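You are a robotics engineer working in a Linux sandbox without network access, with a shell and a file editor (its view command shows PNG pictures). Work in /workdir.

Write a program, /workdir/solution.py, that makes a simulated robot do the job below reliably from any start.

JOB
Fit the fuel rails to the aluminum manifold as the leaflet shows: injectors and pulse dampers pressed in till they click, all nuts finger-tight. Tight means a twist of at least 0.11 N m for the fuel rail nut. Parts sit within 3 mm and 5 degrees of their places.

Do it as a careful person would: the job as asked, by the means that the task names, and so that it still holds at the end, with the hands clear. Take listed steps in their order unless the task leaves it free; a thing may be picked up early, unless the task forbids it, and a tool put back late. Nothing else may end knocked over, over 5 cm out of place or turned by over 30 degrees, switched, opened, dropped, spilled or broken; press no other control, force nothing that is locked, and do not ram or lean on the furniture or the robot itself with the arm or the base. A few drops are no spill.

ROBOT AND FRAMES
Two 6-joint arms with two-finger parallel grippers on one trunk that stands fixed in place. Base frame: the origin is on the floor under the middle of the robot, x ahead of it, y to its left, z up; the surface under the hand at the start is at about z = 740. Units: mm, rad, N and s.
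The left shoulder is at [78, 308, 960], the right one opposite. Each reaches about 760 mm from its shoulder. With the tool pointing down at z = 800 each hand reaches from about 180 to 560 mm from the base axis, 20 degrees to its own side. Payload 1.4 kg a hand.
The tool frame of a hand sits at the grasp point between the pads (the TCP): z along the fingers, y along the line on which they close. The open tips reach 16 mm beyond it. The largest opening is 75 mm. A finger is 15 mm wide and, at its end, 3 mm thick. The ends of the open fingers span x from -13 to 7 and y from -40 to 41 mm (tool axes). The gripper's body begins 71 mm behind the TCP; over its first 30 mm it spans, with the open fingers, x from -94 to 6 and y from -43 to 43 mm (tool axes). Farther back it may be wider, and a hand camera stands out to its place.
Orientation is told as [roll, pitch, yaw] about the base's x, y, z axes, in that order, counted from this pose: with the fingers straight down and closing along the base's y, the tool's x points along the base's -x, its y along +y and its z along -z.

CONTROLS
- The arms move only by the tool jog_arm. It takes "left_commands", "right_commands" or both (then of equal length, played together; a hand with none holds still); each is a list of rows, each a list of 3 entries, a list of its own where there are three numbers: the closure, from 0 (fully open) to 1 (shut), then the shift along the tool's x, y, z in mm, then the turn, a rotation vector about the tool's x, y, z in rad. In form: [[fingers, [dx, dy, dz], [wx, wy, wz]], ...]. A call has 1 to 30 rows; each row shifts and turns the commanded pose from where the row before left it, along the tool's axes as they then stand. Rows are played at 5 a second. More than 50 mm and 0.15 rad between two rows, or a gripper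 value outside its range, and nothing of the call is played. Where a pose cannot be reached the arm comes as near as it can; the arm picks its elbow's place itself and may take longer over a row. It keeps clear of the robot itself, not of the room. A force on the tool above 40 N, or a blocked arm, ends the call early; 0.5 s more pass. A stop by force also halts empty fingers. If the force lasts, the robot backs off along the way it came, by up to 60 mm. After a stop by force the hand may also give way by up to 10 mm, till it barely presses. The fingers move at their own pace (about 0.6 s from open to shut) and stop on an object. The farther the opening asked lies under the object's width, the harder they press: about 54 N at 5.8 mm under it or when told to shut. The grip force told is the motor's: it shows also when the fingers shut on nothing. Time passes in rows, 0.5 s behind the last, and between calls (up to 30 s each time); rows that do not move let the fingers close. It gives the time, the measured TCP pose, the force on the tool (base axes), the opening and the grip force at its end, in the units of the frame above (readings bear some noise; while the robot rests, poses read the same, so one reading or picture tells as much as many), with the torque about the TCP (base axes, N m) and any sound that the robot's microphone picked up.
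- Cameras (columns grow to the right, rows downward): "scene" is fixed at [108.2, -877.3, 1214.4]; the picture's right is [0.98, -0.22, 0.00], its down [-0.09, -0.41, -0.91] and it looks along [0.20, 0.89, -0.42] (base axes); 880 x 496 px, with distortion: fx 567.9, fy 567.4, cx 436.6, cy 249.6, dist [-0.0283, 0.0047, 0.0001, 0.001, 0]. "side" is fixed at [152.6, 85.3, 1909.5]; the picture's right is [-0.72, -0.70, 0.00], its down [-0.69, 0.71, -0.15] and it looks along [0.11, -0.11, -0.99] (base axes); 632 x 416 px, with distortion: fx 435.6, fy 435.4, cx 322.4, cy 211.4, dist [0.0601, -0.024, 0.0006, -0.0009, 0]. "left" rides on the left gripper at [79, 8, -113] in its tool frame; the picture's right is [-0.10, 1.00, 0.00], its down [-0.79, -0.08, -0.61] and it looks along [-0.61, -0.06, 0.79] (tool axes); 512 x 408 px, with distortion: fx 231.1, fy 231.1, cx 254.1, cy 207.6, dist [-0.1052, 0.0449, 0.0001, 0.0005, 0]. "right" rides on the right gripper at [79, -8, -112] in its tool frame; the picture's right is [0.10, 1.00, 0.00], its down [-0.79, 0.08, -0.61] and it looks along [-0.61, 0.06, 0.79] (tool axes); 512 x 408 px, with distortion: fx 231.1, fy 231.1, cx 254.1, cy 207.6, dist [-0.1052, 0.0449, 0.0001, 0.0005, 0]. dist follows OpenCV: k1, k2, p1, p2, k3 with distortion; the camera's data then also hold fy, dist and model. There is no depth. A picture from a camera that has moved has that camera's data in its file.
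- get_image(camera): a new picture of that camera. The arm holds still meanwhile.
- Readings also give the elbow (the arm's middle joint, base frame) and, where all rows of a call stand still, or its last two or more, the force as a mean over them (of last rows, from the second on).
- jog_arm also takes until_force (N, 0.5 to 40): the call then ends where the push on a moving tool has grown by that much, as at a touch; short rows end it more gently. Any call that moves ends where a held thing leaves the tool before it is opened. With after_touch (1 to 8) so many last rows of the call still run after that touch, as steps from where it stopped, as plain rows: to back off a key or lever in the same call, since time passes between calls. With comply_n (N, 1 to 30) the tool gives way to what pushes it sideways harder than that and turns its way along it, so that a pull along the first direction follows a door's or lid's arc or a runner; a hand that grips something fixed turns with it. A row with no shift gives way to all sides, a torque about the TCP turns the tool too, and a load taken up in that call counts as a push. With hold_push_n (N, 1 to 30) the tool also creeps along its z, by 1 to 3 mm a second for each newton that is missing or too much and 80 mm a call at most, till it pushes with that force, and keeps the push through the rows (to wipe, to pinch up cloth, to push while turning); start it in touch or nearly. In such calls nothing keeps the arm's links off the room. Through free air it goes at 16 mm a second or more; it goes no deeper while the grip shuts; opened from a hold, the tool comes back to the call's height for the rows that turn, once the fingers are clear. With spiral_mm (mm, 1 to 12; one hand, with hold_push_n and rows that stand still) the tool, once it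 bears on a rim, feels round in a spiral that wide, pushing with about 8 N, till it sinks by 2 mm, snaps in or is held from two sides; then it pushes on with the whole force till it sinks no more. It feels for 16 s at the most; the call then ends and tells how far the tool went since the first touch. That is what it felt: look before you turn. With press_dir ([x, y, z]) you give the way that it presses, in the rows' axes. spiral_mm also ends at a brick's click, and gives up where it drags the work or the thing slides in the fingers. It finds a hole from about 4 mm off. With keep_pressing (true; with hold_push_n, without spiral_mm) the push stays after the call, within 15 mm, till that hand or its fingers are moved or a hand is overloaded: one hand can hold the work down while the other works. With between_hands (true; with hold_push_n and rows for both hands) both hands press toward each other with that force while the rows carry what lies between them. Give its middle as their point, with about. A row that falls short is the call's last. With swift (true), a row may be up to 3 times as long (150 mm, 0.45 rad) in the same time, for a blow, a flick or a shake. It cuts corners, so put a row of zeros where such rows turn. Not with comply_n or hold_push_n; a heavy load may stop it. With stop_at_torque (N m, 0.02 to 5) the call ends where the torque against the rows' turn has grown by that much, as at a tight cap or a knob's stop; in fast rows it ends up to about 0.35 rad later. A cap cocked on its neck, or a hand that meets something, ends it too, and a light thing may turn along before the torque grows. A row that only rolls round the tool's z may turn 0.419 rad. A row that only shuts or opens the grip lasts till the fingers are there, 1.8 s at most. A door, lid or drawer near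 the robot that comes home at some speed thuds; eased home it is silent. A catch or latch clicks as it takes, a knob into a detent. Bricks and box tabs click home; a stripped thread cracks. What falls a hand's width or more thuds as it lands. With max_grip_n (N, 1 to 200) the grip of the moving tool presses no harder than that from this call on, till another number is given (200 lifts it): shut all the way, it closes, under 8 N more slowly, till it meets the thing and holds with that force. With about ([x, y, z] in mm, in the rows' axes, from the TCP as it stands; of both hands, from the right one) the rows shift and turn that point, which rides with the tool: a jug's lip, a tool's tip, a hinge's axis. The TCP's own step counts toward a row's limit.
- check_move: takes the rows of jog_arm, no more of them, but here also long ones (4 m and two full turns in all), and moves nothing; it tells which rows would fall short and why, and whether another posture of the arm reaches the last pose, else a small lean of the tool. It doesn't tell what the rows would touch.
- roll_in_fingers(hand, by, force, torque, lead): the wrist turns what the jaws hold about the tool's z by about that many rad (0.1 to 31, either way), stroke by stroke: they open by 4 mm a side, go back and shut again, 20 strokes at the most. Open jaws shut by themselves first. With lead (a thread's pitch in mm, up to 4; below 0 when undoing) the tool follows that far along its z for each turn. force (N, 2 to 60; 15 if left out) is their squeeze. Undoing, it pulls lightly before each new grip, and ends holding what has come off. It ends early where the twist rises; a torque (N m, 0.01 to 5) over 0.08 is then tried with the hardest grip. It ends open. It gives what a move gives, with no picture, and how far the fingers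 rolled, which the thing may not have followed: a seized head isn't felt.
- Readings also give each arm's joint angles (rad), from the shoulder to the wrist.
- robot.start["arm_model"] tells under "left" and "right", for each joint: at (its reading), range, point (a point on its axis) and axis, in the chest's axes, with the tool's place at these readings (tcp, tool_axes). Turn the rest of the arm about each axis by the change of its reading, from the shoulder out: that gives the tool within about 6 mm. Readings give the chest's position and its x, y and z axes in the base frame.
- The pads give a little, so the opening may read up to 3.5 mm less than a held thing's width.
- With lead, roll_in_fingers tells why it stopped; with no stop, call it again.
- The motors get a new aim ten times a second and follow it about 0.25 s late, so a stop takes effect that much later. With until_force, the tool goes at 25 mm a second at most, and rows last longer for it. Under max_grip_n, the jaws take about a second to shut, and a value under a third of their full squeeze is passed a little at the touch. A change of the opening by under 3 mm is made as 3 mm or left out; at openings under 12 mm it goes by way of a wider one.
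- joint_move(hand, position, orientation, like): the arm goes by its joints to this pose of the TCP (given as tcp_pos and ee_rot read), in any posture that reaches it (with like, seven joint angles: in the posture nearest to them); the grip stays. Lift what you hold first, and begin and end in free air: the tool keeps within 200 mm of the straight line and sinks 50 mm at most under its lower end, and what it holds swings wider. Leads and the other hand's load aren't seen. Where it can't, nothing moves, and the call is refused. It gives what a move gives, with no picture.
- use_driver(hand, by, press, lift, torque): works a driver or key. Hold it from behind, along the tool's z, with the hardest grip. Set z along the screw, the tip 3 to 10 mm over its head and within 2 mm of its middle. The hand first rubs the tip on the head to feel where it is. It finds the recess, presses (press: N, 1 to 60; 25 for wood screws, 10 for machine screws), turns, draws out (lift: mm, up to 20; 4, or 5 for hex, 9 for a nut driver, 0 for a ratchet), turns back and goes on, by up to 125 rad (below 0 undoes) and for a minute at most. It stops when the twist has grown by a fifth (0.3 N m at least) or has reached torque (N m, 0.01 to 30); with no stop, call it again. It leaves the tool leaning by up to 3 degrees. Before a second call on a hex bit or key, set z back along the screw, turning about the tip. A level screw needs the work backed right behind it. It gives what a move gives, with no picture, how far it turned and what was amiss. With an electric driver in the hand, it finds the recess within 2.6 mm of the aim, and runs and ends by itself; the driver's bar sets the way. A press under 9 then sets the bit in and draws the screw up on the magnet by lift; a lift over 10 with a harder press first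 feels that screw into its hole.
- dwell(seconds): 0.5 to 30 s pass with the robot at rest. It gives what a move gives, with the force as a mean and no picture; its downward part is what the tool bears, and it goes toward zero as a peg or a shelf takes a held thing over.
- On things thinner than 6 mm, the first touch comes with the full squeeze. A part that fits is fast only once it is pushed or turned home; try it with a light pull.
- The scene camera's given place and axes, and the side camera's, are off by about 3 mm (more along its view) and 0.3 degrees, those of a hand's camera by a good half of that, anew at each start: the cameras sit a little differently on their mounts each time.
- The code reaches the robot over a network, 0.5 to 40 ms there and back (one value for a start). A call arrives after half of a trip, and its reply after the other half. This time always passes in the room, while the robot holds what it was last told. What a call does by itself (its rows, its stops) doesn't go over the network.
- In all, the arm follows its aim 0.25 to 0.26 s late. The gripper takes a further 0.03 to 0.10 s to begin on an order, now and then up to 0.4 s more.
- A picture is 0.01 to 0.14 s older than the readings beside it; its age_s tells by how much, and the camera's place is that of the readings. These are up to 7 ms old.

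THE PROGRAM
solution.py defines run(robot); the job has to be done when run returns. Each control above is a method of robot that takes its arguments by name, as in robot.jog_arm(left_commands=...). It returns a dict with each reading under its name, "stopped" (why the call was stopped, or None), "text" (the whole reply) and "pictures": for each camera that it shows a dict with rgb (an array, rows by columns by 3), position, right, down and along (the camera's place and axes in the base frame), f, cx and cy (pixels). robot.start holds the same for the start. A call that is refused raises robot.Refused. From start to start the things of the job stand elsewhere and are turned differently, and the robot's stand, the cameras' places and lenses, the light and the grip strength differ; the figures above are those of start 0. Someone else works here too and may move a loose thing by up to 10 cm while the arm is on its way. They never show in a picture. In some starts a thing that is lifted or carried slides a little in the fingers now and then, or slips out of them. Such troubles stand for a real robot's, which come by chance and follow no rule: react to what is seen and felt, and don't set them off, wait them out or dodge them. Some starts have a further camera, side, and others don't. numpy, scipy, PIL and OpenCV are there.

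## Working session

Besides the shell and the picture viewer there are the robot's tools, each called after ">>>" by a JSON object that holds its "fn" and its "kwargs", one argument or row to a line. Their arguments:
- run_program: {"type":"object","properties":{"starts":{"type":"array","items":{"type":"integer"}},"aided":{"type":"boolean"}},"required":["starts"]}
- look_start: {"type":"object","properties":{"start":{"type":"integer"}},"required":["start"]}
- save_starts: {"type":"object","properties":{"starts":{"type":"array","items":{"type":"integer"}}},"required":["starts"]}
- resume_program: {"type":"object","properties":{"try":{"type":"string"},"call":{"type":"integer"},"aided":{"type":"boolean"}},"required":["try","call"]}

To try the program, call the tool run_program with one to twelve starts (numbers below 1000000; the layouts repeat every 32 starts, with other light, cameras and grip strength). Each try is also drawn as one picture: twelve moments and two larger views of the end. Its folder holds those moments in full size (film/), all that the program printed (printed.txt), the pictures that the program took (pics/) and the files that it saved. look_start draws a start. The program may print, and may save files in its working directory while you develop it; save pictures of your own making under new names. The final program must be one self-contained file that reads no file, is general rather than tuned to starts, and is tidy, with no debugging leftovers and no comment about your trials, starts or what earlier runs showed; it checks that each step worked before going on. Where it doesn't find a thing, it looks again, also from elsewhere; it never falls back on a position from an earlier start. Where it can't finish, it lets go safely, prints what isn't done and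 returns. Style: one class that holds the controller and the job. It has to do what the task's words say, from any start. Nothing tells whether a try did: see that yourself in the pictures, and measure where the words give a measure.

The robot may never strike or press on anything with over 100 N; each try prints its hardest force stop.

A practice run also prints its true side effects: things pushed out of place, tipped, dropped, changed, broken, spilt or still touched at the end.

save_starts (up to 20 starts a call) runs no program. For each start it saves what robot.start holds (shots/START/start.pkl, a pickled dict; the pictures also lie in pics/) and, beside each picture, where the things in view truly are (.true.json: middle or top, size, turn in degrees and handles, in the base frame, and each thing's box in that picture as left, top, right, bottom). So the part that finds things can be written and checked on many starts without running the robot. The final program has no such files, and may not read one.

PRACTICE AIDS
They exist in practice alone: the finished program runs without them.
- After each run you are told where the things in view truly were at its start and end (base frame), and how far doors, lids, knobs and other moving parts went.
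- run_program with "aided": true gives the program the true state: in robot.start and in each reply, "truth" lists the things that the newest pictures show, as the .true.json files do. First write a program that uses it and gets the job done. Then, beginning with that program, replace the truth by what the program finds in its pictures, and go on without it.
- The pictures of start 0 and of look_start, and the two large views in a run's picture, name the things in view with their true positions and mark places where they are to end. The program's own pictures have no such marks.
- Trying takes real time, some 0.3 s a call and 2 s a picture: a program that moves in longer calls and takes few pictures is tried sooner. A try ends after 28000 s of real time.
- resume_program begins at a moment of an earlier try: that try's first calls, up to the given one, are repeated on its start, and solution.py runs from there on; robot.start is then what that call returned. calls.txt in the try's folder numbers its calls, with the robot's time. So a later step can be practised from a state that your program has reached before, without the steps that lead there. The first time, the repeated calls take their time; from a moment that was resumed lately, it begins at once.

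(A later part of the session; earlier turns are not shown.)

View /workdir/runs/003_start8/pics/000_scene.png

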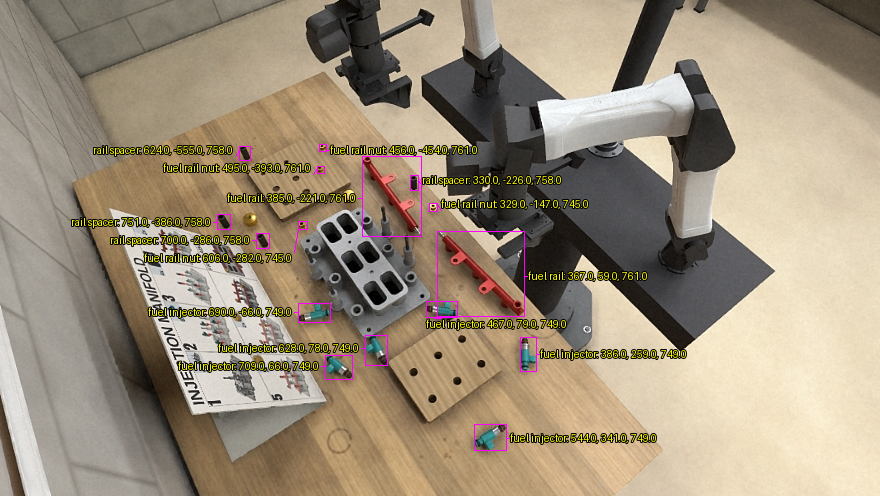

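```bash
cd /workdir; cat > solution.py <<'E'
import numpy as np, pickle, time, os, sys
from scipy.spatial.transform import Rotation as Rot
R0=np.diag([-1.,1,-1])
def pose(r,h):
    return np.array(r[h+'_tcp_pos'],float), Rot.from_euler('xyz',r[h+'_ee_rot']).as_matrix()@R0
def run(robot):
    print(os.getcwd(), sys.version, dir(robot))
    r=robot.start
    print(r.keys())
    t=time.time()
    r=robot.jog_arm(right_commands=[[0,[0,0,0],[0,0,0]]])
    print(time.time()-t, r.keys()); print(r['text']); print(r['pictures'].keys() if 'pictures' in r else None)
    t=time.time()
    r=robot.get_image(camera='right'); print(time.time()-t); print(r['text']); print(r.keys())
    print(r.get('truth'))
    for d in ([0,10,0],[0,10,0],[0,1,0],[0,1,0],[0,1,0],[0,1,0],[0,-1,0],[0,-1,0],[0,-1,0],[0,-1,0],[0,0,10],[0,0,1],[0,0,1],[0,0,1],[0,0,-1],[0,0,-1],[0,0,-1],[0,0,-1],[10,0,0],[1,0,0],[1,0,0],[1,0,0],[-1,0,0],[-1,0,0],[-1,0,0],[-1,0,0],[0,0,0],[0,0,0]):
        r=robot.jog_arm(right_commands=[[0,d,[0,0,0]]])
        print(d,r['clock'],r['right_tcp_pos'],r['right_ee_rot'],r['right_force'],r['right_joint angles'])
    r=robot.check_move(right_commands=[[0,[-400,0,0],[0,0,0]]]); print(r)
    r=robot.dwell(seconds=1); print(r['text'])
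    for h,p in (('right',[450,-100,900]),('right',[400,-100,900]),('left',[400,100,900])):
      try:
        r=robot.joint_move(hand=h,position=p,orientation=[0,0.5,0]); print(r['text'])
        r=robot.get_image(camera=h)
      except robot.Refused as e: print('refused',e)
E
```

```text
(no output)
```

>>> {"fn": "run_program", "kwargs": {
  "starts": [0],
  "aided": true
}}

```text
start 0: the program ran to its end; ended at 23 s after 35 calls; force stops 0; side effects: none; picture: runs/004_start0/film.png
truly, at the start (base frame, mm): rail spacer middle [225.0, -273.0, 758.0], turned 24.0 degrees; rail spacer middle [182.0, -139.0, 758.0], turned -68.0 degrees; rail spacer middle [273.0, -24.0, 758.0], turned 93.0 degrees; rail spacer middle [511.0, -248.0, 758.0], turned 125.0 degrees; fuel rail middle [210.0, 196.0, 761.0], turned -94.0 degrees; fuel rail middle [230.0, -103.0, 761.0], turned -90.0 degrees; fuel injector middle [480.0, 485.0, 749.0], turned -16.0 degrees; fuel injector middle [571.0, 298.0, 749.0], turned 160.0 degrees; fuel injector middle [303.0, 241.0, 749.0], turned 75.0 degrees; fuel injector middle [385.0, 305.0, 780.0], turned -90.0 degrees; fuel injector middle [278.0, 370.0, 749.0], turned -32.0 degrees; fuel injector middle [370.0, 472.0, 749.0], turned -8.0 degrees; fuel rail nut middle [280.0, -394.0, 745.0], turned -89.0 degrees; fuel rail nut middle [319.0, -246.0, 761.0], turned -76.0 degrees; fuel rail nut middle [314.0, -395.0, 745.0], turned -66.0 degrees; fuel rail nut middle [337.0, -125.0, 745.0], turned -96.0 degrees
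truly, at the end (base frame, mm): rail spacer middle [225.0, -273.0, 758.0], turned 24.0 degrees; rail spacer middle [182.0, -139.0, 758.0], turned -68.0 degrees; rail spacer middle [273.0, -24.0, 758.0], turned 93.0 degrees; rail spacer middle [511.0, -248.0, 758.0], turned 125.0 degrees; fuel rail middle [210.0, 196.0, 761.0], turned -94.0 degrees; fuel rail middle [230.0, -103.0, 761.0], turned -90.0 degrees; fuel injector middle [480.0, 485.0, 749.0], turned -16.0 degrees; fuel injector middle [571.0, 298.0, 749.0], turned 160.0 degrees; fuel injector middle [303.0, 241.0, 749.0], turned 75.0 degrees; fuel injector middle [385.0, 305.0, 780.0], turned -90.0 degrees; fuel injector middle [278.0, 370.0, 749.0], turned -32.0 degrees; fuel injector middle [370.0, 472.0, 749.0], turned -8.0 degrees; fuel rail nut middle [280.0, -394.0, 745.0], turned -89.0 degrees; fuel rail nut middle [319.0, -246.0, 761.0], turned -76.0 degrees; fuel rail nut middle [314.0, -395.0, 745.0], turned -66.0 degrees; fuel rail nut middle [337.0, -125.0, 745.0], turned -96.0 degrees
 782.0]}, {'name': 'fuel rail', 'centre': [230.0, -103.0, 761.0], 'size': [261.0, 45.0, 42.0], 'yaw': -90.0, 'tilt': 0, 'foot_top_z': [740.0, 782.0]}, {'name': 'fuel injector', 'centre': [480.0, 485.0, 749.0], 'size': [30.0, 19.0, 64.0], 'yaw': -16.0, 'tilt': 92, 'foot_top_z': [737.0, 760.0]}, {'name': 'fuel injector', 'centre': [571.0, 298.0, 749.0], 'size': [30.0, 19.0, 64.0], 'yaw': 160.0, 'tilt': 92, 'foot_top_z': [737.0, 760.0]}, {'name': 'fuel injector', 'centre': [303.0, 241.0, 749.0], 'size': [30.0, 19.0, 64.0], 'yaw': 75.0, 'tilt': 92, 'foot_top_z': [737.0, 760.0]}, {'name': 'fuel injector', 'centre': [385.0, 305.0, 780.0], 'size': [30.0, 19.0, 64.0], 'yaw': -90.0, 'tilt': 0, 'foot_top_z': [748.0, 812.0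]}, {'name': 'fuel injector', 'centre': [278.0, 370.0, 749.0], 'size': [30.0, 19.0, 64.0], 'yaw': -32.0, 'tilt': 92, 'foot_top_z': [737.0, 760.0]}, {'name': 'fuel injector', 'centre': [370.0, 472.0, 749.0], 'size': [30.0, 19.0, 64.0], 'yaw': -8.0, 'tilt': 92, 'foot_top_z': [737.0, 760.0]}, {'name': 'fuel rail nut', 'centre': [280.0, -394.0, 745.0], 'size': [16.0, 16.0, 11.0], 'yaw': -89.0, 'tilt': 0, 'foot_top_z': [740.0, 751.0]}, {'name': 'fuel rail nut', 'centre': [319.0, -246.0, 761.0], 'size': [16.0, 16.0, 11.0], 'yaw': -76.0, 'tilt': 0, 'foot_top_z': [756.0, 767.0]}, {'name': 'fuel rail nut', 'centre': [314.0, -395.0, 745.0], 'size': [16.0, 16.0, 11.0], 'yaw': -66.0, 'tilt': 0, 'foot_top_z': [740.0, 751.0]}, {'name': 'fuel rail nut', 'centre': [337.0, -125.0, 745.0], 'size': [16.0, 16.0, 11.0], 'yaw': -96.0, 'tilt': 0, 'foot_top_z': [740.0, 751.0]}], 'pictures': {}}
clock: 22.9
left_tcp_pos: [284.2, 423.5, 962.1]
left_ee_rot: [0.005, 0.023, 0.011]
left_force: [-0.8, -0.1, 0.5]
left_mean force: [-0.16, 0.18, -0.11]
left_moment: [-0.02, 0.0, -0.01]
left_gripper_width: 75.0
left_grip_force: 0.0
left_joint angles: [-0.424, 0.108, 0.0, 1.785, 1.265, 1.585, -0.415]
left_elbow: [104.1, 319.9, 1221.9]
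right_tcp_pos: [313.0, -207.4, 957.0]
right_ee_rot: [0.009, 0.009, 0.007]
right_force: [1.0, -1.4, 0.1]
right_mean force: [0.19, -0.61, -0.8]
right_moment: [0.03, 0.02, 0.06]
right_gripper_width: 75.0
right_grip_force: 0.0
right_joint angles: [0.297, 0.157, 0.0, 1.747, 1.243, 1.559, 0.29]
right_elbow: [118.8, -281.9, 1221.0]
chest position: [-0.0, 0.0, 960.0]
chest axes: [[1.0, 0.0, 0.0], [0.0, 1.0, 0.0], [0.0, 0.0, 1.0]]
refused it found no way there; nothing moved
refused it found no way there; nothing moved
refused it found no way there; nothing moved
```

```bash
cd /workdir; ls -R runs/004_start0 | head -40; cut -c1-330 runs/004_start0/printed.txt | grep -v '^left_\|^chest' | head -80; head -5 runs/004_start0/calls.txt
```

```text
runs/004_start0:
calls.txt
film
film.png
pics
printed.txt
solution.py

runs/004_start0/film:
00_0s.png
01_0s.png
02_5s.png
03_5s.png
04_10s.png
05_10s.png
06_15s.png
07_15s.png
08_21s.png
09_21s.png
10_23s.png
11_23s.png

runs/004_start0/pics:
000_left.json
000_left.png
000_right.json
000_right.png
000_scene.json
000_scene.png
000_side.json
000_side.png
002_right.json
002_right.png
/workdir/runs/004_start0 3.13.15 (main, Aug  5 2026, 12:25:43) [GCC 15.3.0] ['Refused', '__class__', '__delattr__', '__dict__', '__dir__', '__doc__', '__eq__', '__firstlineno__', '__format__', '__ge__', '__getattr__', '__getattribute__', '__getstate__', '__gt__', '__hash__', '__init__', '__init_subclass__', '__le__', '__lt__', '
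dict_keys(['stopped', 'text', 'clock', 'left_tcp_pos', 'left_ee_rot', 'left_force', 'left_moment', 'left_gripper_width', 'left_grip_force', 'left_joint angles', 'left_elbow', 'right_tcp_pos', 'right_ee_rot', 'right_force', 'right_moment', 'right_gripper_width', 'right_grip_force', 'right_joint angles', 'right_elbow', 'chest posi
0.4365425109863281 dict_keys(['stopped', 'text', 'clock', 'left_tcp_pos', 'left_ee_rot', 'left_force', 'left_mean force', 'left_moment', 'left_gripper_width', 'left_grip_force', 'left_joint angles', 'left_elbow', 'right_tcp_pos', 'right_ee_rot', 'right_force', 'right_mean force', 'right_moment', 'right_gripper_width', 'right_gri
clock: 0.8
right_tcp_pos: [323.1, -226.7, 968.4]
right_ee_rot: [0.011, -0.002, 0.003]
right_force: [-0.2, -0.2, -0.4]
right_mean force: [-0.29, -0.11, 0.07]
right_moment: [-0.01, 0.0, 0.0]
right_gripper_width: 75.0
right_grip_force: 0.0
right_joint angles: [0.229, 0.162, 0.0, 1.696, 1.278, 1.56, 0.227]
right_elbow: [121.0, -286.1, 1221.0]
right joints allow a turn about the tool's z of: [1.92, -2.443]
dict_keys([])
0.4411449432373047
taken
dict_keys(['stopped', 'text', 'taken', 'truth', 'pictures'])
[{'name': 'rail spacer', 'centre': [225.0, -273.0, 758.0], 'size': [15.0, 15.0, 37.0], 'yaw': 24.0, 'tilt': 0, 'foot_top_z': [740.0, 777.0]}, {'name': 'rail spacer', 'centre': [182.0, -139.0, 758.0], 'size': [15.0, 15.0, 37.0], 'yaw': -68.0, 'tilt': 0, 'foot_top_z': [740.0, 777.0]}, {'name': 'rail spacer', 'centre': [273.0, -24.
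[0, 10, 0] 1.5 [321.2, -219.3, 968.4] [0.012, -0.002, 0.014] [-1.6, -0.8, -1.6] [0.255, 0.162, 0.0, 1.696, 1.279, 1.56, 0.241]
[0, 10, 0] 2.3 [319.7, -210.4, 968.0] [0.012, 0.0, 0.014] [-5.3, -2.0, -2.4] [0.283, 0.168, 0.0, 1.691, 1.279, 1.56, 0.269]
[0, 1, 0] 3.0 [320.7, -209.2, 968.7] [0.012, -0.003, 0.007] [-4.4, -2.6, -2.5] [0.284, 0.169, 0.0, 1.686, 1.279, 1.559, 0.278]
[0, 1, 0] 3.7 [320.5, -207.7, 968.7] [0.012, -0.003, 0.007] [-4.3, -3.0, -2.3] [0.29, 0.169, 0.0, 1.686, 1.279, 1.559, 0.283]
[0, 1, 0] 4.5 [320.3, -206.7, 968.6] [0.012, -0.003, 0.007] [-4.9, -2.9, -2.5] [0.293, 0.171, 0.0, 1.686, 1.279, 1.559, 0.286]
[0, 1, 0] 5.2 [320.1, -205.5, 968.3] [0.012, -0.002, 0.007] [-4.4, -2.2, -2.7] [0.297, 0.173, 0.0, 1.684, 1.279, 1.559, 0.29]
[0, -1, 0] 5.9 [320.1, -205.5, 968.4] [0.012, -0.002, 0.007] [-4.3, -2.0, -1.8] [0.297, 0.173, 0.0, 1.684, 1.279, 1.559, 0.29]
[0, -1, 0] 6.7 [320.2, -205.6, 968.4] [0.012, -0.002, 0.007] [-3.7, -1.5, -1.9] [0.297, 0.173, 0.0, 1.684, 1.279, 1.559, 0.29]
[0, -1, 0] 7.4 [320.4, -205.9, 968.4] [0.012, -0.003, 0.005] [-2.0, -0.4, -0.2] [0.295, 0.173, 0.0, 1.684, 1.279, 1.559, 0.29]
[0, -1, 0] 8.1 [320.6, -206.5, 968.3] [0.012, -0.003, 0.003] [-2.2, -0.6, -0.8] [0.293, 0.173, 0.0, 1.684, 1.279, 1.56, 0.29]
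[0, 0, 10] 8.8 [321.2, -206.5, 964.1] [0.014, -0.005, 0.004] [1.4, -0.6, 2.4] [0.291, 0.173, 0.0, 1.7, 1.26, 1.56, 0.29]
[0, 0, 1] 9.6 [323.0, -205.5, 962.9] [0.016, -0.014, 0.004] [0.6, 0.2, 2.2] [0.293, 0.173, 0.0, 1.703, 1.248, 1.56, 0.29]
[0, 0, 1] 10.3 [322.9, -205.7, 962.0] [0.016, -0.014, 0.004] [0.7, 0.0, 1.5] [0.293, 0.173, 0.0, 1.707, 1.246, 1.56, 0.29]
[0, 0, 1] 11.1 [323.4, -205.9, 961.9] [0.016, -0.015, 0.004] [1.3, -0.1, 2.0] [0.291, 0.173, 0.0, 1.707, 1.243, 1.56, 0.29]
[0, 0, -1] 11.8 [323.4, -205.8, 961.8] [0.016, -0.015, 0.004] [-0.3, 0.3, 1.4] [0.293, 0.173, 0.0, 1.707, 1.243, 1.56, 0.29]
[0, 0, -1] 12.5 [323.2, -205.8, 961.8] [0.016, -0.015, 0.004] [-0.7, 0.4, 0.5] [0.293, 0.173, 0.0, 1.707, 1.243, 1.56, 0.29]
[0, 0, -1] 13.2 [323.2, -205.8, 961.8] [0.016, -0.015, 0.004] [-1.8, 0.1, 0.5] [0.293, 0.173, 0.0, 1.707, 1.243, 1.56, 0.29]
[0, 0, -1] 14.0 [323.2, -205.8, 961.8] [0.016, -0.015, 0.004] [-0.3, 0.0, 0.8] [0.293, 0.173, 0.0, 1.707, 1.243, 1.56, 0.29]
[10, 0, 0] 14.7 [316.4, -206.7, 956.5] [0.009, 0.009, 0.007] [5.7, 0.6, 0.8] [0.297, 0.171, 0.0, 1.735, 1.243, 1.559, 0.29]
[1, 0, 0] 15.4 [315.0, -207.1, 957.1] [0.011, 0.007, 0.007] [4.5, 1.3, 1.0] [0.297, 0.164, 0.0, 1.74, 1.243, 1.559, 0.29]
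[1, 0, 0] 16.2 [314.2, -207.4, 957.2] [0.011, 0.007, 0.007] [6.1, 0.8, 2.4] [0.297, 0.161, 0.0, 1.744, 1.241, 1.559, 0.29]
[1, 0, 0] 16.9 [313.0, -207.6, 956.9] [0.009, 0.009, 0.007] [5.9, 0.8, 1.3] [0.297, 0.157, 0.0, 1.747, 1.241, 1.559, 0.29]
[-1, 0, 0] 17.6 [312.9, -207.6, 956.9] [0.009, 0.009, 0.007] [4.4, 1.1, 0.6] [0.297, 0.157, 0.0, 1.747, 1.243, 1.559, 0.29]
[-1, 0, 0] 18.4 [312.9, -207.6, 956.9] [0.009, 0.009, 0.007] [2.8, 0.0, -0.5] [0.297, 0.157, 0.0, 1.747, 1.243, 1.559, 0.29]
[-1, 0, 0] 19.1 [313.0, -207.6, 956.9] [0.009, 0.009, 0.007] [2.1, 0.5, -0.7] [0.297, 0.157, 0.0, 1.747, 1.243, 1.559, 0.29]
[-1, 0, 0] 19.9 [313.0, -207.5, 956.9] [0.009, 0.009, 0.007] [-0.3, -1.3, -0.1] [0.297, 0.157, 0.0, 1.747, 1.243, 1.559, 0.29]
[0, 0, 0] 20.6 [313.0, -207.5, 956.9] [0.009, 0.009, 0.007] [-0.1, -1.2, -0.6] [0.297, 0.157, 0.0, 1.747, 1.243, 1.559, 0.29]
[0, 0, 0] 21.3 [313.0, -207.5, 957.0] [0.009, 0.009, 0.007] [0.0, -1.2, -0.7] [0.297, 0.157, 0.0, 1.747, 1.243, 1.559, 0.29]
{'stopped': None, 'text': 'right hand would fall short: row 1 (row 1: joint 4 at its end (1 is at the shoulder); short by 251.0 mm and 0.0 rad; no clear posture reaches the last pose from here)', 'right hand would fall short': 'row 1 (row 1: joint 4 at its end (1 is at the shoulder); short by 251.0 mm and 0.0 rad; no clear postu
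clock: 22.9
right_tcp_pos: [313.0, -207.4, 957.0]
right_ee_rot: [0.009, 0.009, 0.007]
right_force: [1.0, -1.4, 0.1]
right_mean force: [0.19, -0.61, -0.8]
right_moment: [0.03, 0.02, 0.06]
right_gripper_width: 75.0
right_grip_force: 0.0
right_joint angles: [0.297, 0.157, 0.0, 1.747, 1.243, 1.559, 0.29]
right_elbow: [118.8, -281.9, 1221.0]
refused it found no way there; nothing moved
refused it found no way there; nothing moved
refused it found no way there; nothing moved
1 0.8 s jog_arm
2 0.8 s get_image
3 1.5 s jog_arm
4 2.3 s jog_arm
5 3.0 s jog_arm
```

```bash
cd /workdir; cat > kin0.py <<'E'
import pickle,numpy as np
np.set_printoptions(precision=3,suppress=True,linewidth=150)
from scipy.spatial.transform import Rotation as Rot
def poe(m,q):
    R=np.eye(3);t=np.zeros(3);pts=[];axs=[]
    for i in range(7):
        a=np.array(m['axis'][i]);p=np.array(m['point'][i])
        pts.append(R@p+t);axs.append(R@a)
        if i==2: continue
        Ri=Rot.from_rotvec(a/np.linalg.norm(a)*(q[i]-m['at'][i])).as_matrix()
        t=R@(p-Ri@p)+t;R=R@Ri
    return np.array(pts),np.array(axs),R@m['tcp']+t,R@np.array(m['tool_axes']).T
for h in ('left','right'):
    A=[]
    for i in range(32):
        s=pickle.load(open(f'shots/{i}/start.pkl','rb'))
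        m=s['arm_model'][h]
        p,a,t,R=poe(m,[0,0,0,np.pi/2,np.pi/2,np.pi/2,0])
        A.append(np.r_[p.ravel(),a.ravel(),t,R.ravel()])
    A=np.array(A);M=A.mean(0)
    print(h,A.std(0).max());print(M[:21].reshape(7,3));print(M[21:42].reshape(7,3));print(M[42:45]);print(M[45:].reshape(3,3))
R0=np.diag([-1.,1,-1])
for h in ('left','right'):
  for i in range(4):
    s=pickle.load(open(f'shots/{i}/start.pkl','rb'))
    R=Rot.from_euler('xyz',s[h+'_ee_rot']).as_matrix()@R0
    p=s['pictures'][h]
    print(h,R.T@(p['position']-s[h+'_tcp_pos']),(R.T@np.array([p['right'],p['down'],p['along']]).T).T.ravel(),p['cx'],p['cy'],p['dist'])
E
python3 kin0.py
```

```text
left 0.03825555101217371
[[ 60.    300.    -40.9  ]
 [ 79.997 299.973  -0.   ]
 [ 79.997 299.973  -0.   ]
 [ 80.011 299.979 263.995]
 [325.006 299.984 323.998]
 [364.5   300.    250.003]
 [325.008 300.    214.706]]
[[ 0.  0. -1.]
 [-0.  1.  0.]
 [ 0.  0.  0.]
 [-0.  1. -0.]
 [-0.  1. -0.]
 [ 1.  0. -0.]
 [ 0. -0.  1.]]
[281.003 300.015  83.706]
[[-1. -0. -0.]
 [-0.  1.  0.]
 [ 0.  0. -1.]]
right 0.03829634131515295
[[  60.    -300.     -40.9  ]
 [  79.999 -299.977   -0.   ]
 [  79.999 -299.977   -0.   ]
 [  80.002 -299.983  263.999]
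 [ 325.    -299.978  324.005]
 [ 364.494 -299.995  250.008]
 [ 325.009 -299.989  214.71 ]]
[[ 0.  0.  1.]
 [-0.  1.  0.]
 [ 0.  0.  0.]
 [-0.  1.  0.]
 [-0.  1.  0.]
 [-1. -0. -0.]
 [ 0. -0. -1.]]
[ 281.01  -300.007   83.7  ]
[[-1. -0.  0.]
 [-0.  1. -0.]
 [-0. -0. -1.]]
left [  79.504    8.011 -112.517] [-0.098  0.995  0.    -0.788 -0.078 -0.611 -0.608 -0.06   0.792] 254.1 207.6 [-0.105  0.045  0.     0.001  0.   ]
left [  79.925    6.944 -112.381] [-0.097  0.995 -0.    -0.787 -0.077 -0.612 -0.609 -0.059  0.791] 254.1 207.6 [-0.105  0.045  0.     0.001  0.   ]
left [  78.55     6.784 -111.923] [-0.098  0.995  0.    -0.787 -0.077 -0.612 -0.609 -0.06   0.791] 254.1 207.6 [-0.105  0.045  0.     0.001  0.   ]
left [  78.251    7.195 -112.2  ] [-0.097  0.995 -0.001 -0.787 -0.077 -0.612 -0.609 -0.059  0.791] 254.1 207.6 [-0.105  0.045  0.     0.001  0.   ]
right [  78.603   -7.632 -112.048] [ 0.099  0.995  0.001 -0.787  0.079 -0.612 -0.609  0.06   0.791] 254.1 207.6 [-0.105  0.045  0.     0.001  0.   ]
right [  78.562   -6.85  -112.56 ] [ 0.098  0.995  0.    -0.787  0.078 -0.612 -0.609  0.06   0.791] 254.1 207.6 [-0.105  0.045  0.     0.001  0.   ]
right [  79.716   -6.806 -112.282] [ 0.097  0.995  0.    -0.787  0.077 -0.612 -0.609  0.059  0.791] 254.1 207.6 [-0.105  0.045  0.     0.001  0.   ]
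right [  79.659   -7.588 -112.577] [ 0.099  0.995 -0.002 -0.787  0.077 -0.612 -0.609  0.062  0.791] 254.1 207.6 [-0.105  0.045  0.     0.001  0.   ]
```

```bash
cd /workdir; cat > lib.py <<'E'
import numpy as np, pickle, time, os, sys, cv2
from scipy.spatial.transform import Rotation as Rot
np.set_printoptions(precision=2,suppress=True,linewidth=170)
R0=np.diag([-1.,1,-1])
def rx(a): c,s=np.cos(a),np.sin(a); return np.array([[1,0,0],[0,c,-s],[0,s,c]])
def ry(a): c,s=np.cos(a),np.sin(a); return np.array([[c,0,s],[0,1,0],[-s,0,c]])
def rz(a): c,s=np.cos(a),np.sin(a); return np.array([[c,-s,0],[s,c,0],[0,0,1]])
def rv(v): return cv2.Rodrigues(np.asarray(v,float))[0]
def logr(R): return Rot.from_matrix(R).as_rotvec()
def unit(v): v=np.asarray(v,float); return v/np.linalg.norm(v)
def mk(R,p): T=np.eye(4);T[:3,:3]=R;T[:3,3]=p;return T
def inv(T): return mk(T[:3,:3].T,-T[:3,:3].T@T[:3,3])
def app(T,P): return np.asarray(P,float)@T[:3,:3].T+T[:3,3]
def tr(x,y,z): return mk(np.eye(3),[x,y,z])
SIDE={'left':1,'right':-1}
LIM={'left':np.array([[-3.019,2.583],[-1.536,2.059],[-1.536,1.483],[-3.107,-.035],[-1.536,1.536],[-2.059,2.059]]),
     'right':np.array([[-2.583,3.019],[-1.536,2.059],[-1.536,1.483],[-3.107,-.035],[-1.536,1.536],[-2.059,2.059]])}
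def canon(h,q):
    s=SIDE[h];return np.array([-s*q[0],q[1],q[3]-np.pi/2,q[4]-np.pi/2,s*(q[5]-np.pi/2),s*q[6]])
def uncanon(h,a):
    s=SIDE[h];return [-s*a[0],a[1],0,a[2]+np.pi/2,a[3]+np.pi/2,s*a[4]+np.pi/2,s*a[5]]
def chain(h,a):
    R=rz(a[0]);p0=np.array([60.,300*SIDE[h],960]);p1=p0+R@[20,0,0];y=R[:,1]
    R=R@ry(a[1]);p2=p1+R@[0,0,264]
    R=R@ry(a[2]);p3=p2+R@[245,0,60]
    R=R@ry(a[3]);p4=p3+R@[0,0,-74];x=R[:,0]
    R=R@rx(a[4]);z=R[:,2];R=R@rz(a[5])
    return mk(R@R0,p4+R@[-44,0,-166.3]),np.array([p0,p1,p2,p3,p4,p4]),np.array([[0,0,1],y,y,y,x,z])
def fk(h,a): return chain(h,a)[0]
def jac(h,a):
    T,P,A=chain(h,a);return np.vstack([np.cross(A,T[:3,3]-P).T,A.T])
L2=np.hypot(245,60);B2=np.arctan2(60,245)
def ik(h,T,margin=0.0):
    R=T[:3,:3]@R0;w=T[:3,3]-R@[-44,0,-166.3]-[60,300*SIDE[h],960]
    a1=np.arctan2(w[1],w[0]);M=rz(-a1)@R
    a5=-np.arcsin(np.clip(M[1,2],-1,1));ph=np.arctan2(M[0,2],M[2,2]);a6=np.arctan2(M[1,0],M[1,1])
    r=np.hypot(w[0],w[1])-20+74*np.sin(ph);z=w[2]+74*np.cos(ph)
    d=np.hypot(r,z);c=(264**2+d*d-L2*L2)/(2*264*d)
    if abs(c)>1: return None
    a2=np.arctan2(r,z)-np.arccos(c)
    a23=-np.arctan2(z-264*np.cos(a2),r-264*np.sin(a2))+B2
    a=np.array([a1,a2,a23-a2,ph-a23,a5,a6])
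    if np.any(a<LIM[h][:,0]+margin) or np.any(a>LIM[h][:,1]-margin): return None
    return a
def pose(r,h): return mk(Rot.from_euler('xyz',r[h+'_ee_rot']).as_matrix()@R0,r[h+'_tcp_pos'])
def campose(p): return mk(np.array([p['right'],p['down'],p['along']]).T,p['position'])
def ortho(T):
    u,_,v=np.linalg.svd(T[:3,:3]);return mk(u@v,T[:3,3])
def Kof(p): return np.array([[p['f'],0,p['cx']],[0,p.get('fy',p['f']),p['cy']],[0,0,1.]])
def tool(p,yaw=0,pitch=0,roll=0):
    "pitch>0: fingers lean forward"
    return mk(rz(yaw)@ry(-pitch)@rz(roll)@R0,p)
class Bot:
    def __init__(s,robot):
        s.robot=robot;s.r=robot.start
        s.cmd={h:pose(s.r,h) for h in SIDE};s.grip={h:0. for h in SIDE};s.log=[];s.truth=s.r.get('truth')
        s.mount={h:ortho(inv(pose(s.r,h))@campose(s.r['pictures'][h])) for h in SIDE if h in s.r.get('pictures',{})}
    def T(s,h): return pose(s.r,h)
    def q(s,h): return canon(h,s.r[h+'_joint angles'])
    def play(s,h,Ts,grip=None,**kw):
        if grip is not None: s.grip[h]=grip
        for i in range(0,len(Ts),30):
            rows=[];c=s.cmd[h]
            for T in Ts[i:i+30]:
                D=inv(c)@T;rows.append([s.grip[h],D[:3,3].tolist(),logr(D[:3,:3]).tolist()]);c=T
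            s.r=s.robot.jog_arm(**{h+'_commands':rows},**kw);s.cmd[h]=c
            if s.r['stopped']:
                print('STOP',s.r['stopped']);s.cmd[h]=s.T(h);break
        return s.r
    def line(s,h,T,step=35,rot=0.12,grip=None,tail=0,**kw):
        A=s.cmd[h];d=T[:3,3]-A[:3,3];w=logr(A[:3,:3].T@T[:3,:3])
        n=int(max(np.linalg.norm(d)/step,np.linalg.norm(w)/rot))+1
        return s.play(h,[mk(A[:3,:3]@rv(w*k/n),A[:3,3]+d*k/n) for k in range(1,n+1)]+[T]*tail,grip,**kw)
    def joints(s,h,T,grip=None,tail=0):
        a0=ik(h,s.cmd[h],-.05);a1=ik(h,T)
        if a1 is None: print('no ik',T[:3,3]);return None
        n=1
        while True:
            Ts=[fk(h,a0+(a1-a0)*k/n) for k in range(n+1)]
            if all(np.linalg.norm(A[:3,3]-B[:3,3])<42 and np.linalg.norm(logr(A[:3,:3].T@B[:3,:3]))<.135 for A,B in zip(Ts,Ts[1:])):break
            n+=1
        return s.play(h,Ts[1:]+[T]*tail,grip)
    def shot(s,cam,tag=''):
        r=s.robot.get_image(camera=cam);p=r['pictures'][cam]
        s.log.append(dict(cam=cam,tag=tag,pic={k:v for k,v in p.items()},r={k:v for k,v in s.r.items() if k not in('pictures','truth')},cmd={h:s.cmd[h].copy() for h in SIDE},truth=r.get('truth')))
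        if r.get('truth'): s.truth=r['truth']
        return p
    def save(s,n='log.pkl'): pickle.dump(s.log,open(n,'wb'))
E
python3 -c "
from lib import *
for i in range(3):
  s=pickle.load(open(f'shots/{i}/start.pkl','rb'))
  for h in SIDE:
    a=canon(h,s[h+'_joint angles']);T=pose(s,h);print(fk(h,a)[:3,3]-T[:3,3],(ik(h,T)-a)*1000)
"
cat > solution.py <<'E'
import sys; sys.path.insert(0,'/workdir')
from lib import *
def run(robot):
    b=Bot(robot)
    c=np.array([400,50,790.])
    for h in ('right','left'):
        s=SIDE[h];home=b.cmd[h].copy()
        for p,yaw,pit,roll in [([400,50-s*0,900],-s*.6,0,0),([430,50+s*60,890],0,0,0),([440,50,885],0,0,0),([450,50-s*40,885],-s*.3,0,0),([400,50+s*60,885],-s*1.5,0,0),([400,50,885],-s*1.5,0,0),([420,50+s*20,885],-s*2.3,0,0),
                               ([420,50+s*20,885],s*.9,0,0),([360,50+s*60,880],-s*.6,.3,0),([330,50+s*30,880],0,.2,0),([400,50+s*120,880],-s*1.3,.3,0),([500,50+s*30,885],-s*.5,.1,0),([500,50+s*30,885],-s*.5,.1,s*1.2),([500,50+s*30,885],-s*.5,.1,-s*1.2),
                               ([540,50+s*80,900],0,.3,0),([550,50+s*10,900],0,.3,0),([560,50+s*60,960],0,.5,0),([540,50+s*60,860],0,.3,0)]:
            t=time.time()
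            if b.joints(h,tool(p,yaw,pit,roll),tail=2) is None: continue
            t1=time.time();b.shot(h);print(h,p,b.T(h)[:3,3],b.r['clock'],round(t1-t,2),round(time.time()-t1,2))
        b.joints(h,tool([400,50+s*60,930]))
        b.joints(h,tool([300,s*350,950]))
    b.shot('scene');b.shot('side')
    b.save()
E
```

```text
[0.3  0.45 0.35] [-0.3  -0.87  2.43 -0.76 -1.17  0.36]
[-0.08  0.18 -0.09] [-0.32  0.26 -0.68  0.58 -0.53  0.31]
[ 0.39 -0.46  0.08] [ 0.04 -0.65  1.41  1.08  0.07 -0.09]
[-0.22  0.05 -0.31] [-1.06 -1.15 -0.22 -0.63  1.11  0.06]
[0.23 0.01 0.16] [-0.14  1.35 -0.62  1.46 -0.69  0.15]
[-0.04  0.1   0.08] [-0.87 -0.13  0.53 -0.5   1.16  1.84]
```

>>> {"fn": "run_program", "kwargs": {
  "starts": [0]
}}

```text
start 0: the program ran to its end; ended at 68 s after 47 calls; force stops 0; side effects: none; picture: runs/005_start0/film.png
truly, at the start (base frame, mm): rail spacer middle [225.0, -273.0, 758.0], turned 24.0 degrees; rail spacer middle [182.0, -139.0, 758.0], turned -68.0 degrees; rail spacer middle [273.0, -24.0, 758.0], turned 93.0 degrees; rail spacer middle [511.0, -248.0, 758.0], turned 125.0 degrees; fuel rail middle [210.0, 196.0, 761.0], turned -94.0 degrees; fuel rail middle [230.0, -103.0, 761.0], turned -90.0 degrees; fuel injector middle [480.0, 485.0, 749.0], turned -16.0 degrees; fuel injector middle [571.0, 298.0, 749.0], turned 160.0 degrees; fuel injector middle [303.0, 241.0, 749.0], turned 75.0 degrees; fuel injector middle [385.0, 305.0, 780.0], turned -90.0 degrees; fuel injector middle [278.0, 370.0, 749.0], turned -32.0 degrees; fuel injector middle [370.0, 472.0, 749.0], turned -8.0 degrees; fuel rail nut middle [280.0, -394.0, 745.0], turned -89.0 degrees; fuel rail nut middle [319.0, -246.0,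 761.0], turned -76.0 degrees; fuel rail nut middle [314.0, -395.0, 745.0], turned -66.0 degrees; fuel rail nut middle [337.0, -125.0, 745.0], turned -96.0 degrees
truly, at the end (base frame, mm): rail spacer middle [225.0, -273.0, 758.0], turned 24.0 degrees; rail spacer middle [182.0, -139.0, 758.0], turned -68.0 degrees; rail spacer middle [273.0, -24.0, 758.0], turned 93.0 degrees; rail spacer middle [511.0, -248.0, 758.0], turned 125.0 degrees; fuel rail middle [210.0, 196.0, 761.0], turned -94.0 degrees; fuel rail middle [230.0, -103.0, 761.0], turned -90.0 degrees; fuel injector middle [480.0, 485.0, 749.0], turned -16.0 degrees; fuel injector middle [571.0, 298.0, 749.0], turned 160.0 degrees; fuel injector middle [303.0, 241.0, 749.0], turned 75.0 degrees; fuel injector middle [385.0, 305.0, 780.0], turned -90.0 degrees; fuel injector middle [278.0, 370.0, 749.0], turned -32.0 degrees; fuel injector middle [370.0, 472.0, 749.0], turned -8.0 degrees; fuel rail nut middle [280.0, -394.0, 745.0], turned -89.0 degrees; fuel rail nut middle [319.0, -246.0, 761.0], turned -76.0 degrees; fuel rail nut middle [314.0, -395.0, 745.0], turned -66.0 degrees; fuel rail nut middle [337.0, -125.0, 745.0], turned -96.0 degrees
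no ik [400.  50. 900.]
no ik [430. -10. 890.]
no ik [440.  50. 885.]
no ik [450.  90. 885.]
right [400, -10, 885] [399.1 -10.9 889.3] 3.4 1.87 0.6
no ik [400.  50. 885.]
right [420, 30, 885] [421.1  28.7 890.9] 5.5 1.14 0.89
right [420, 30, 885] [416.2  32.2 882.8] 11.3 3.06 0.78
right [360, -10, 880] [359.7 -11.3 873. ] 14.7 1.87 0.58
right [330, 20, 880] [330.   18.  882.4] 16.7 1.14 0.89
right [400, -70, 880] [397.2 -67.9 872.3] 19.6 1.62 0.57
no ik [500.  20. 885.]
no ik [500.  20. 885.]
no ik [500.  20. 885.]
no ik [540. -30. 900.]
no ik [550.  40. 900.]
no ik [560. -10. 960.]
no ik [540. -10. 860.]
no ik [400. -10. 930.]
left [400, 50, 900] [398.2  52.8 904.5] 25.6 2.16 0.57
left [430, 110, 890] [425.5 111.3 882.7] 27.5 1.02 0.86
left [440, 50, 885] [439.8  47.3 887.3] 28.9 0.73 0.48
no ik [450.  10. 885.]
left [400, 110, 885] [399.3 112.6 877.9] 32.3 1.75 0.54
left [400, 50, 885] [397.8  49.6 890.5] 33.6 0.7 0.84
left [420, 70, 885] [416.5  68.6 876. ] 35.8 1.16 0.71
left [420, 70, 885] [416.2  67.9 888.6] 41.6 3.06 0.84
left [360, 110, 880] [360.5 112.9 876.2] 45.0 1.72 0.64
left [330, 80, 880] [326.9  81.4 881.1] 46.9 1.11 0.86
left [400, 170, 880] [395.9 171.8 881.2] 49.9 1.58 0.55
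no ik [500.  80. 885.]
left [500, 80, 885] [501.3  81.2 891.8] 53.9 2.08 0.84
left [500, 80, 885] [494.2  82.5 874.5] 58.4 2.53 0.52
left [540, 130, 900] [530.9 129.8 888.9] 62.0 1.78 0.85
no ik [550.  60. 900.]
left [560, 110, 960] [552.5 110.8 944.1] 63.4 0.7 0.56
left [540, 110, 860] [541.2 108.4 869.9] 64.9 0.87 0.52
```

```bash
cd /workdir; ls runs; cat runs/005_start0/printed.txt | tail -40
```

```text
003_start8
004_start0
005_start0
no ik [400.  50. 900.]
no ik [430. -10. 890.]
no ik [440.  50. 885.]
no ik [450.  90. 885.]
right [400, -10, 885] [399.1 -10.9 889.3] 3.4 1.87 0.6
no ik [400.  50. 885.]
right [420, 30, 885] [421.1  28.7 890.9] 5.5 1.14 0.89
right [420, 30, 885] [416.2  32.2 882.8] 11.3 3.06 0.78
right [360, -10, 880] [359.7 -11.3 873. ] 14.7 1.87 0.58
right [330, 20, 880] [330.   18.  882.4] 16.7 1.14 0.89
right [400, -70, 880] [397.2 -67.9 872.3] 19.6 1.62 0.57
no ik [500.  20. 885.]
no ik [500.  20. 885.]
no ik [500.  20. 885.]
no ik [540. -30. 900.]
no ik [550.  40. 900.]
no ik [560. -10. 960.]
no ik [540. -10. 860.]
no ik [400. -10. 930.]
left [400, 50, 900] [398.2  52.8 904.5] 25.6 2.16 0.57
left [430, 110, 890] [425.5 111.3 882.7] 27.5 1.02 0.86
left [440, 50, 885] [439.8  47.3 887.3] 28.9 0.73 0.48
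no ik [450.  10. 885.]
left [400, 110, 885] [399.3 112.6 877.9] 32.3 1.75 0.54
left [400, 50, 885] [397.8  49.6 890.5] 33.6 0.7 0.84
left [420, 70, 885] [416.5  68.6 876. ] 35.8 1.16 0.71
left [420, 70, 885] [416.2  67.9 888.6] 41.6 3.06 0.84
left [360, 110, 880] [360.5 112.9 876.2] 45.0 1.72 0.64
left [330, 80, 880] [326.9  81.4 881.1] 46.9 1.11 0.86
left [400, 170, 880] [395.9 171.8 881.2] 49.9 1.58 0.55
no ik [500.  80. 885.]
left [500, 80, 885] [501.3  81.2 891.8] 53.9 2.08 0.84
left [500, 80, 885] [494.2  82.5 874.5] 58.4 2.53 0.52
left [540, 130, 900] [530.9 129.8 888.9] 62.0 1.78 0.85
no ik [550.  60. 900.]
left [560, 110, 960] [552.5 110.8 944.1] 63.4 0.7 0.56
left [540, 110, 860] [541.2 108.4 869.9] 64.9 0.87 0.52
```

```bash
cd /workdir; cat > vw.py <<'E'
import pickle,cv2,numpy as np,sys
def load(run): return pickle.load(open(f'/workdir/runs/{run}/log.pkl','rb'))
def mont(ims,cols,name,labels=None):
    h=max(i.shape[0] for i in ims);w=max(i.shape[1] for i in ims)
    rows=(len(ims)+cols-1)//cols;M=np.zeros((rows*h,cols*w,3),np.uint8)
    for k,i in enumerate(ims):
        y,x=k//cols*h,k%cols*w
        M[y:y+i.shape[0],x:x+i.shape[1]]=i if i.ndim==3 else i[...,None]
        if labels is not None: cv2.putText(M,str(labels[k]),(x+4,y+16),0,.55,(255,255,0),2)
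    cv2.imwrite(f'/workdir/v/{name}.png',M[...,::-1])
def zoom(im,x0,y0,x1,y1,f): return cv2.resize(im[y0:y1,x0:x1],None,fx=f,fy=f,interpolation=cv2.INTER_CUBIC)
E
python3 -c "
from vw import *
L=load('005_start0');print(len(L))
idx=list(range(0,12));mont([L[i]['pic']['rgb'] for i in idx],4,'a',idx)
idx=list(range(12,21));mont([L[i]['pic']['rgb'] for i in idx],3,'b',idx)
"
```

```text
23
```

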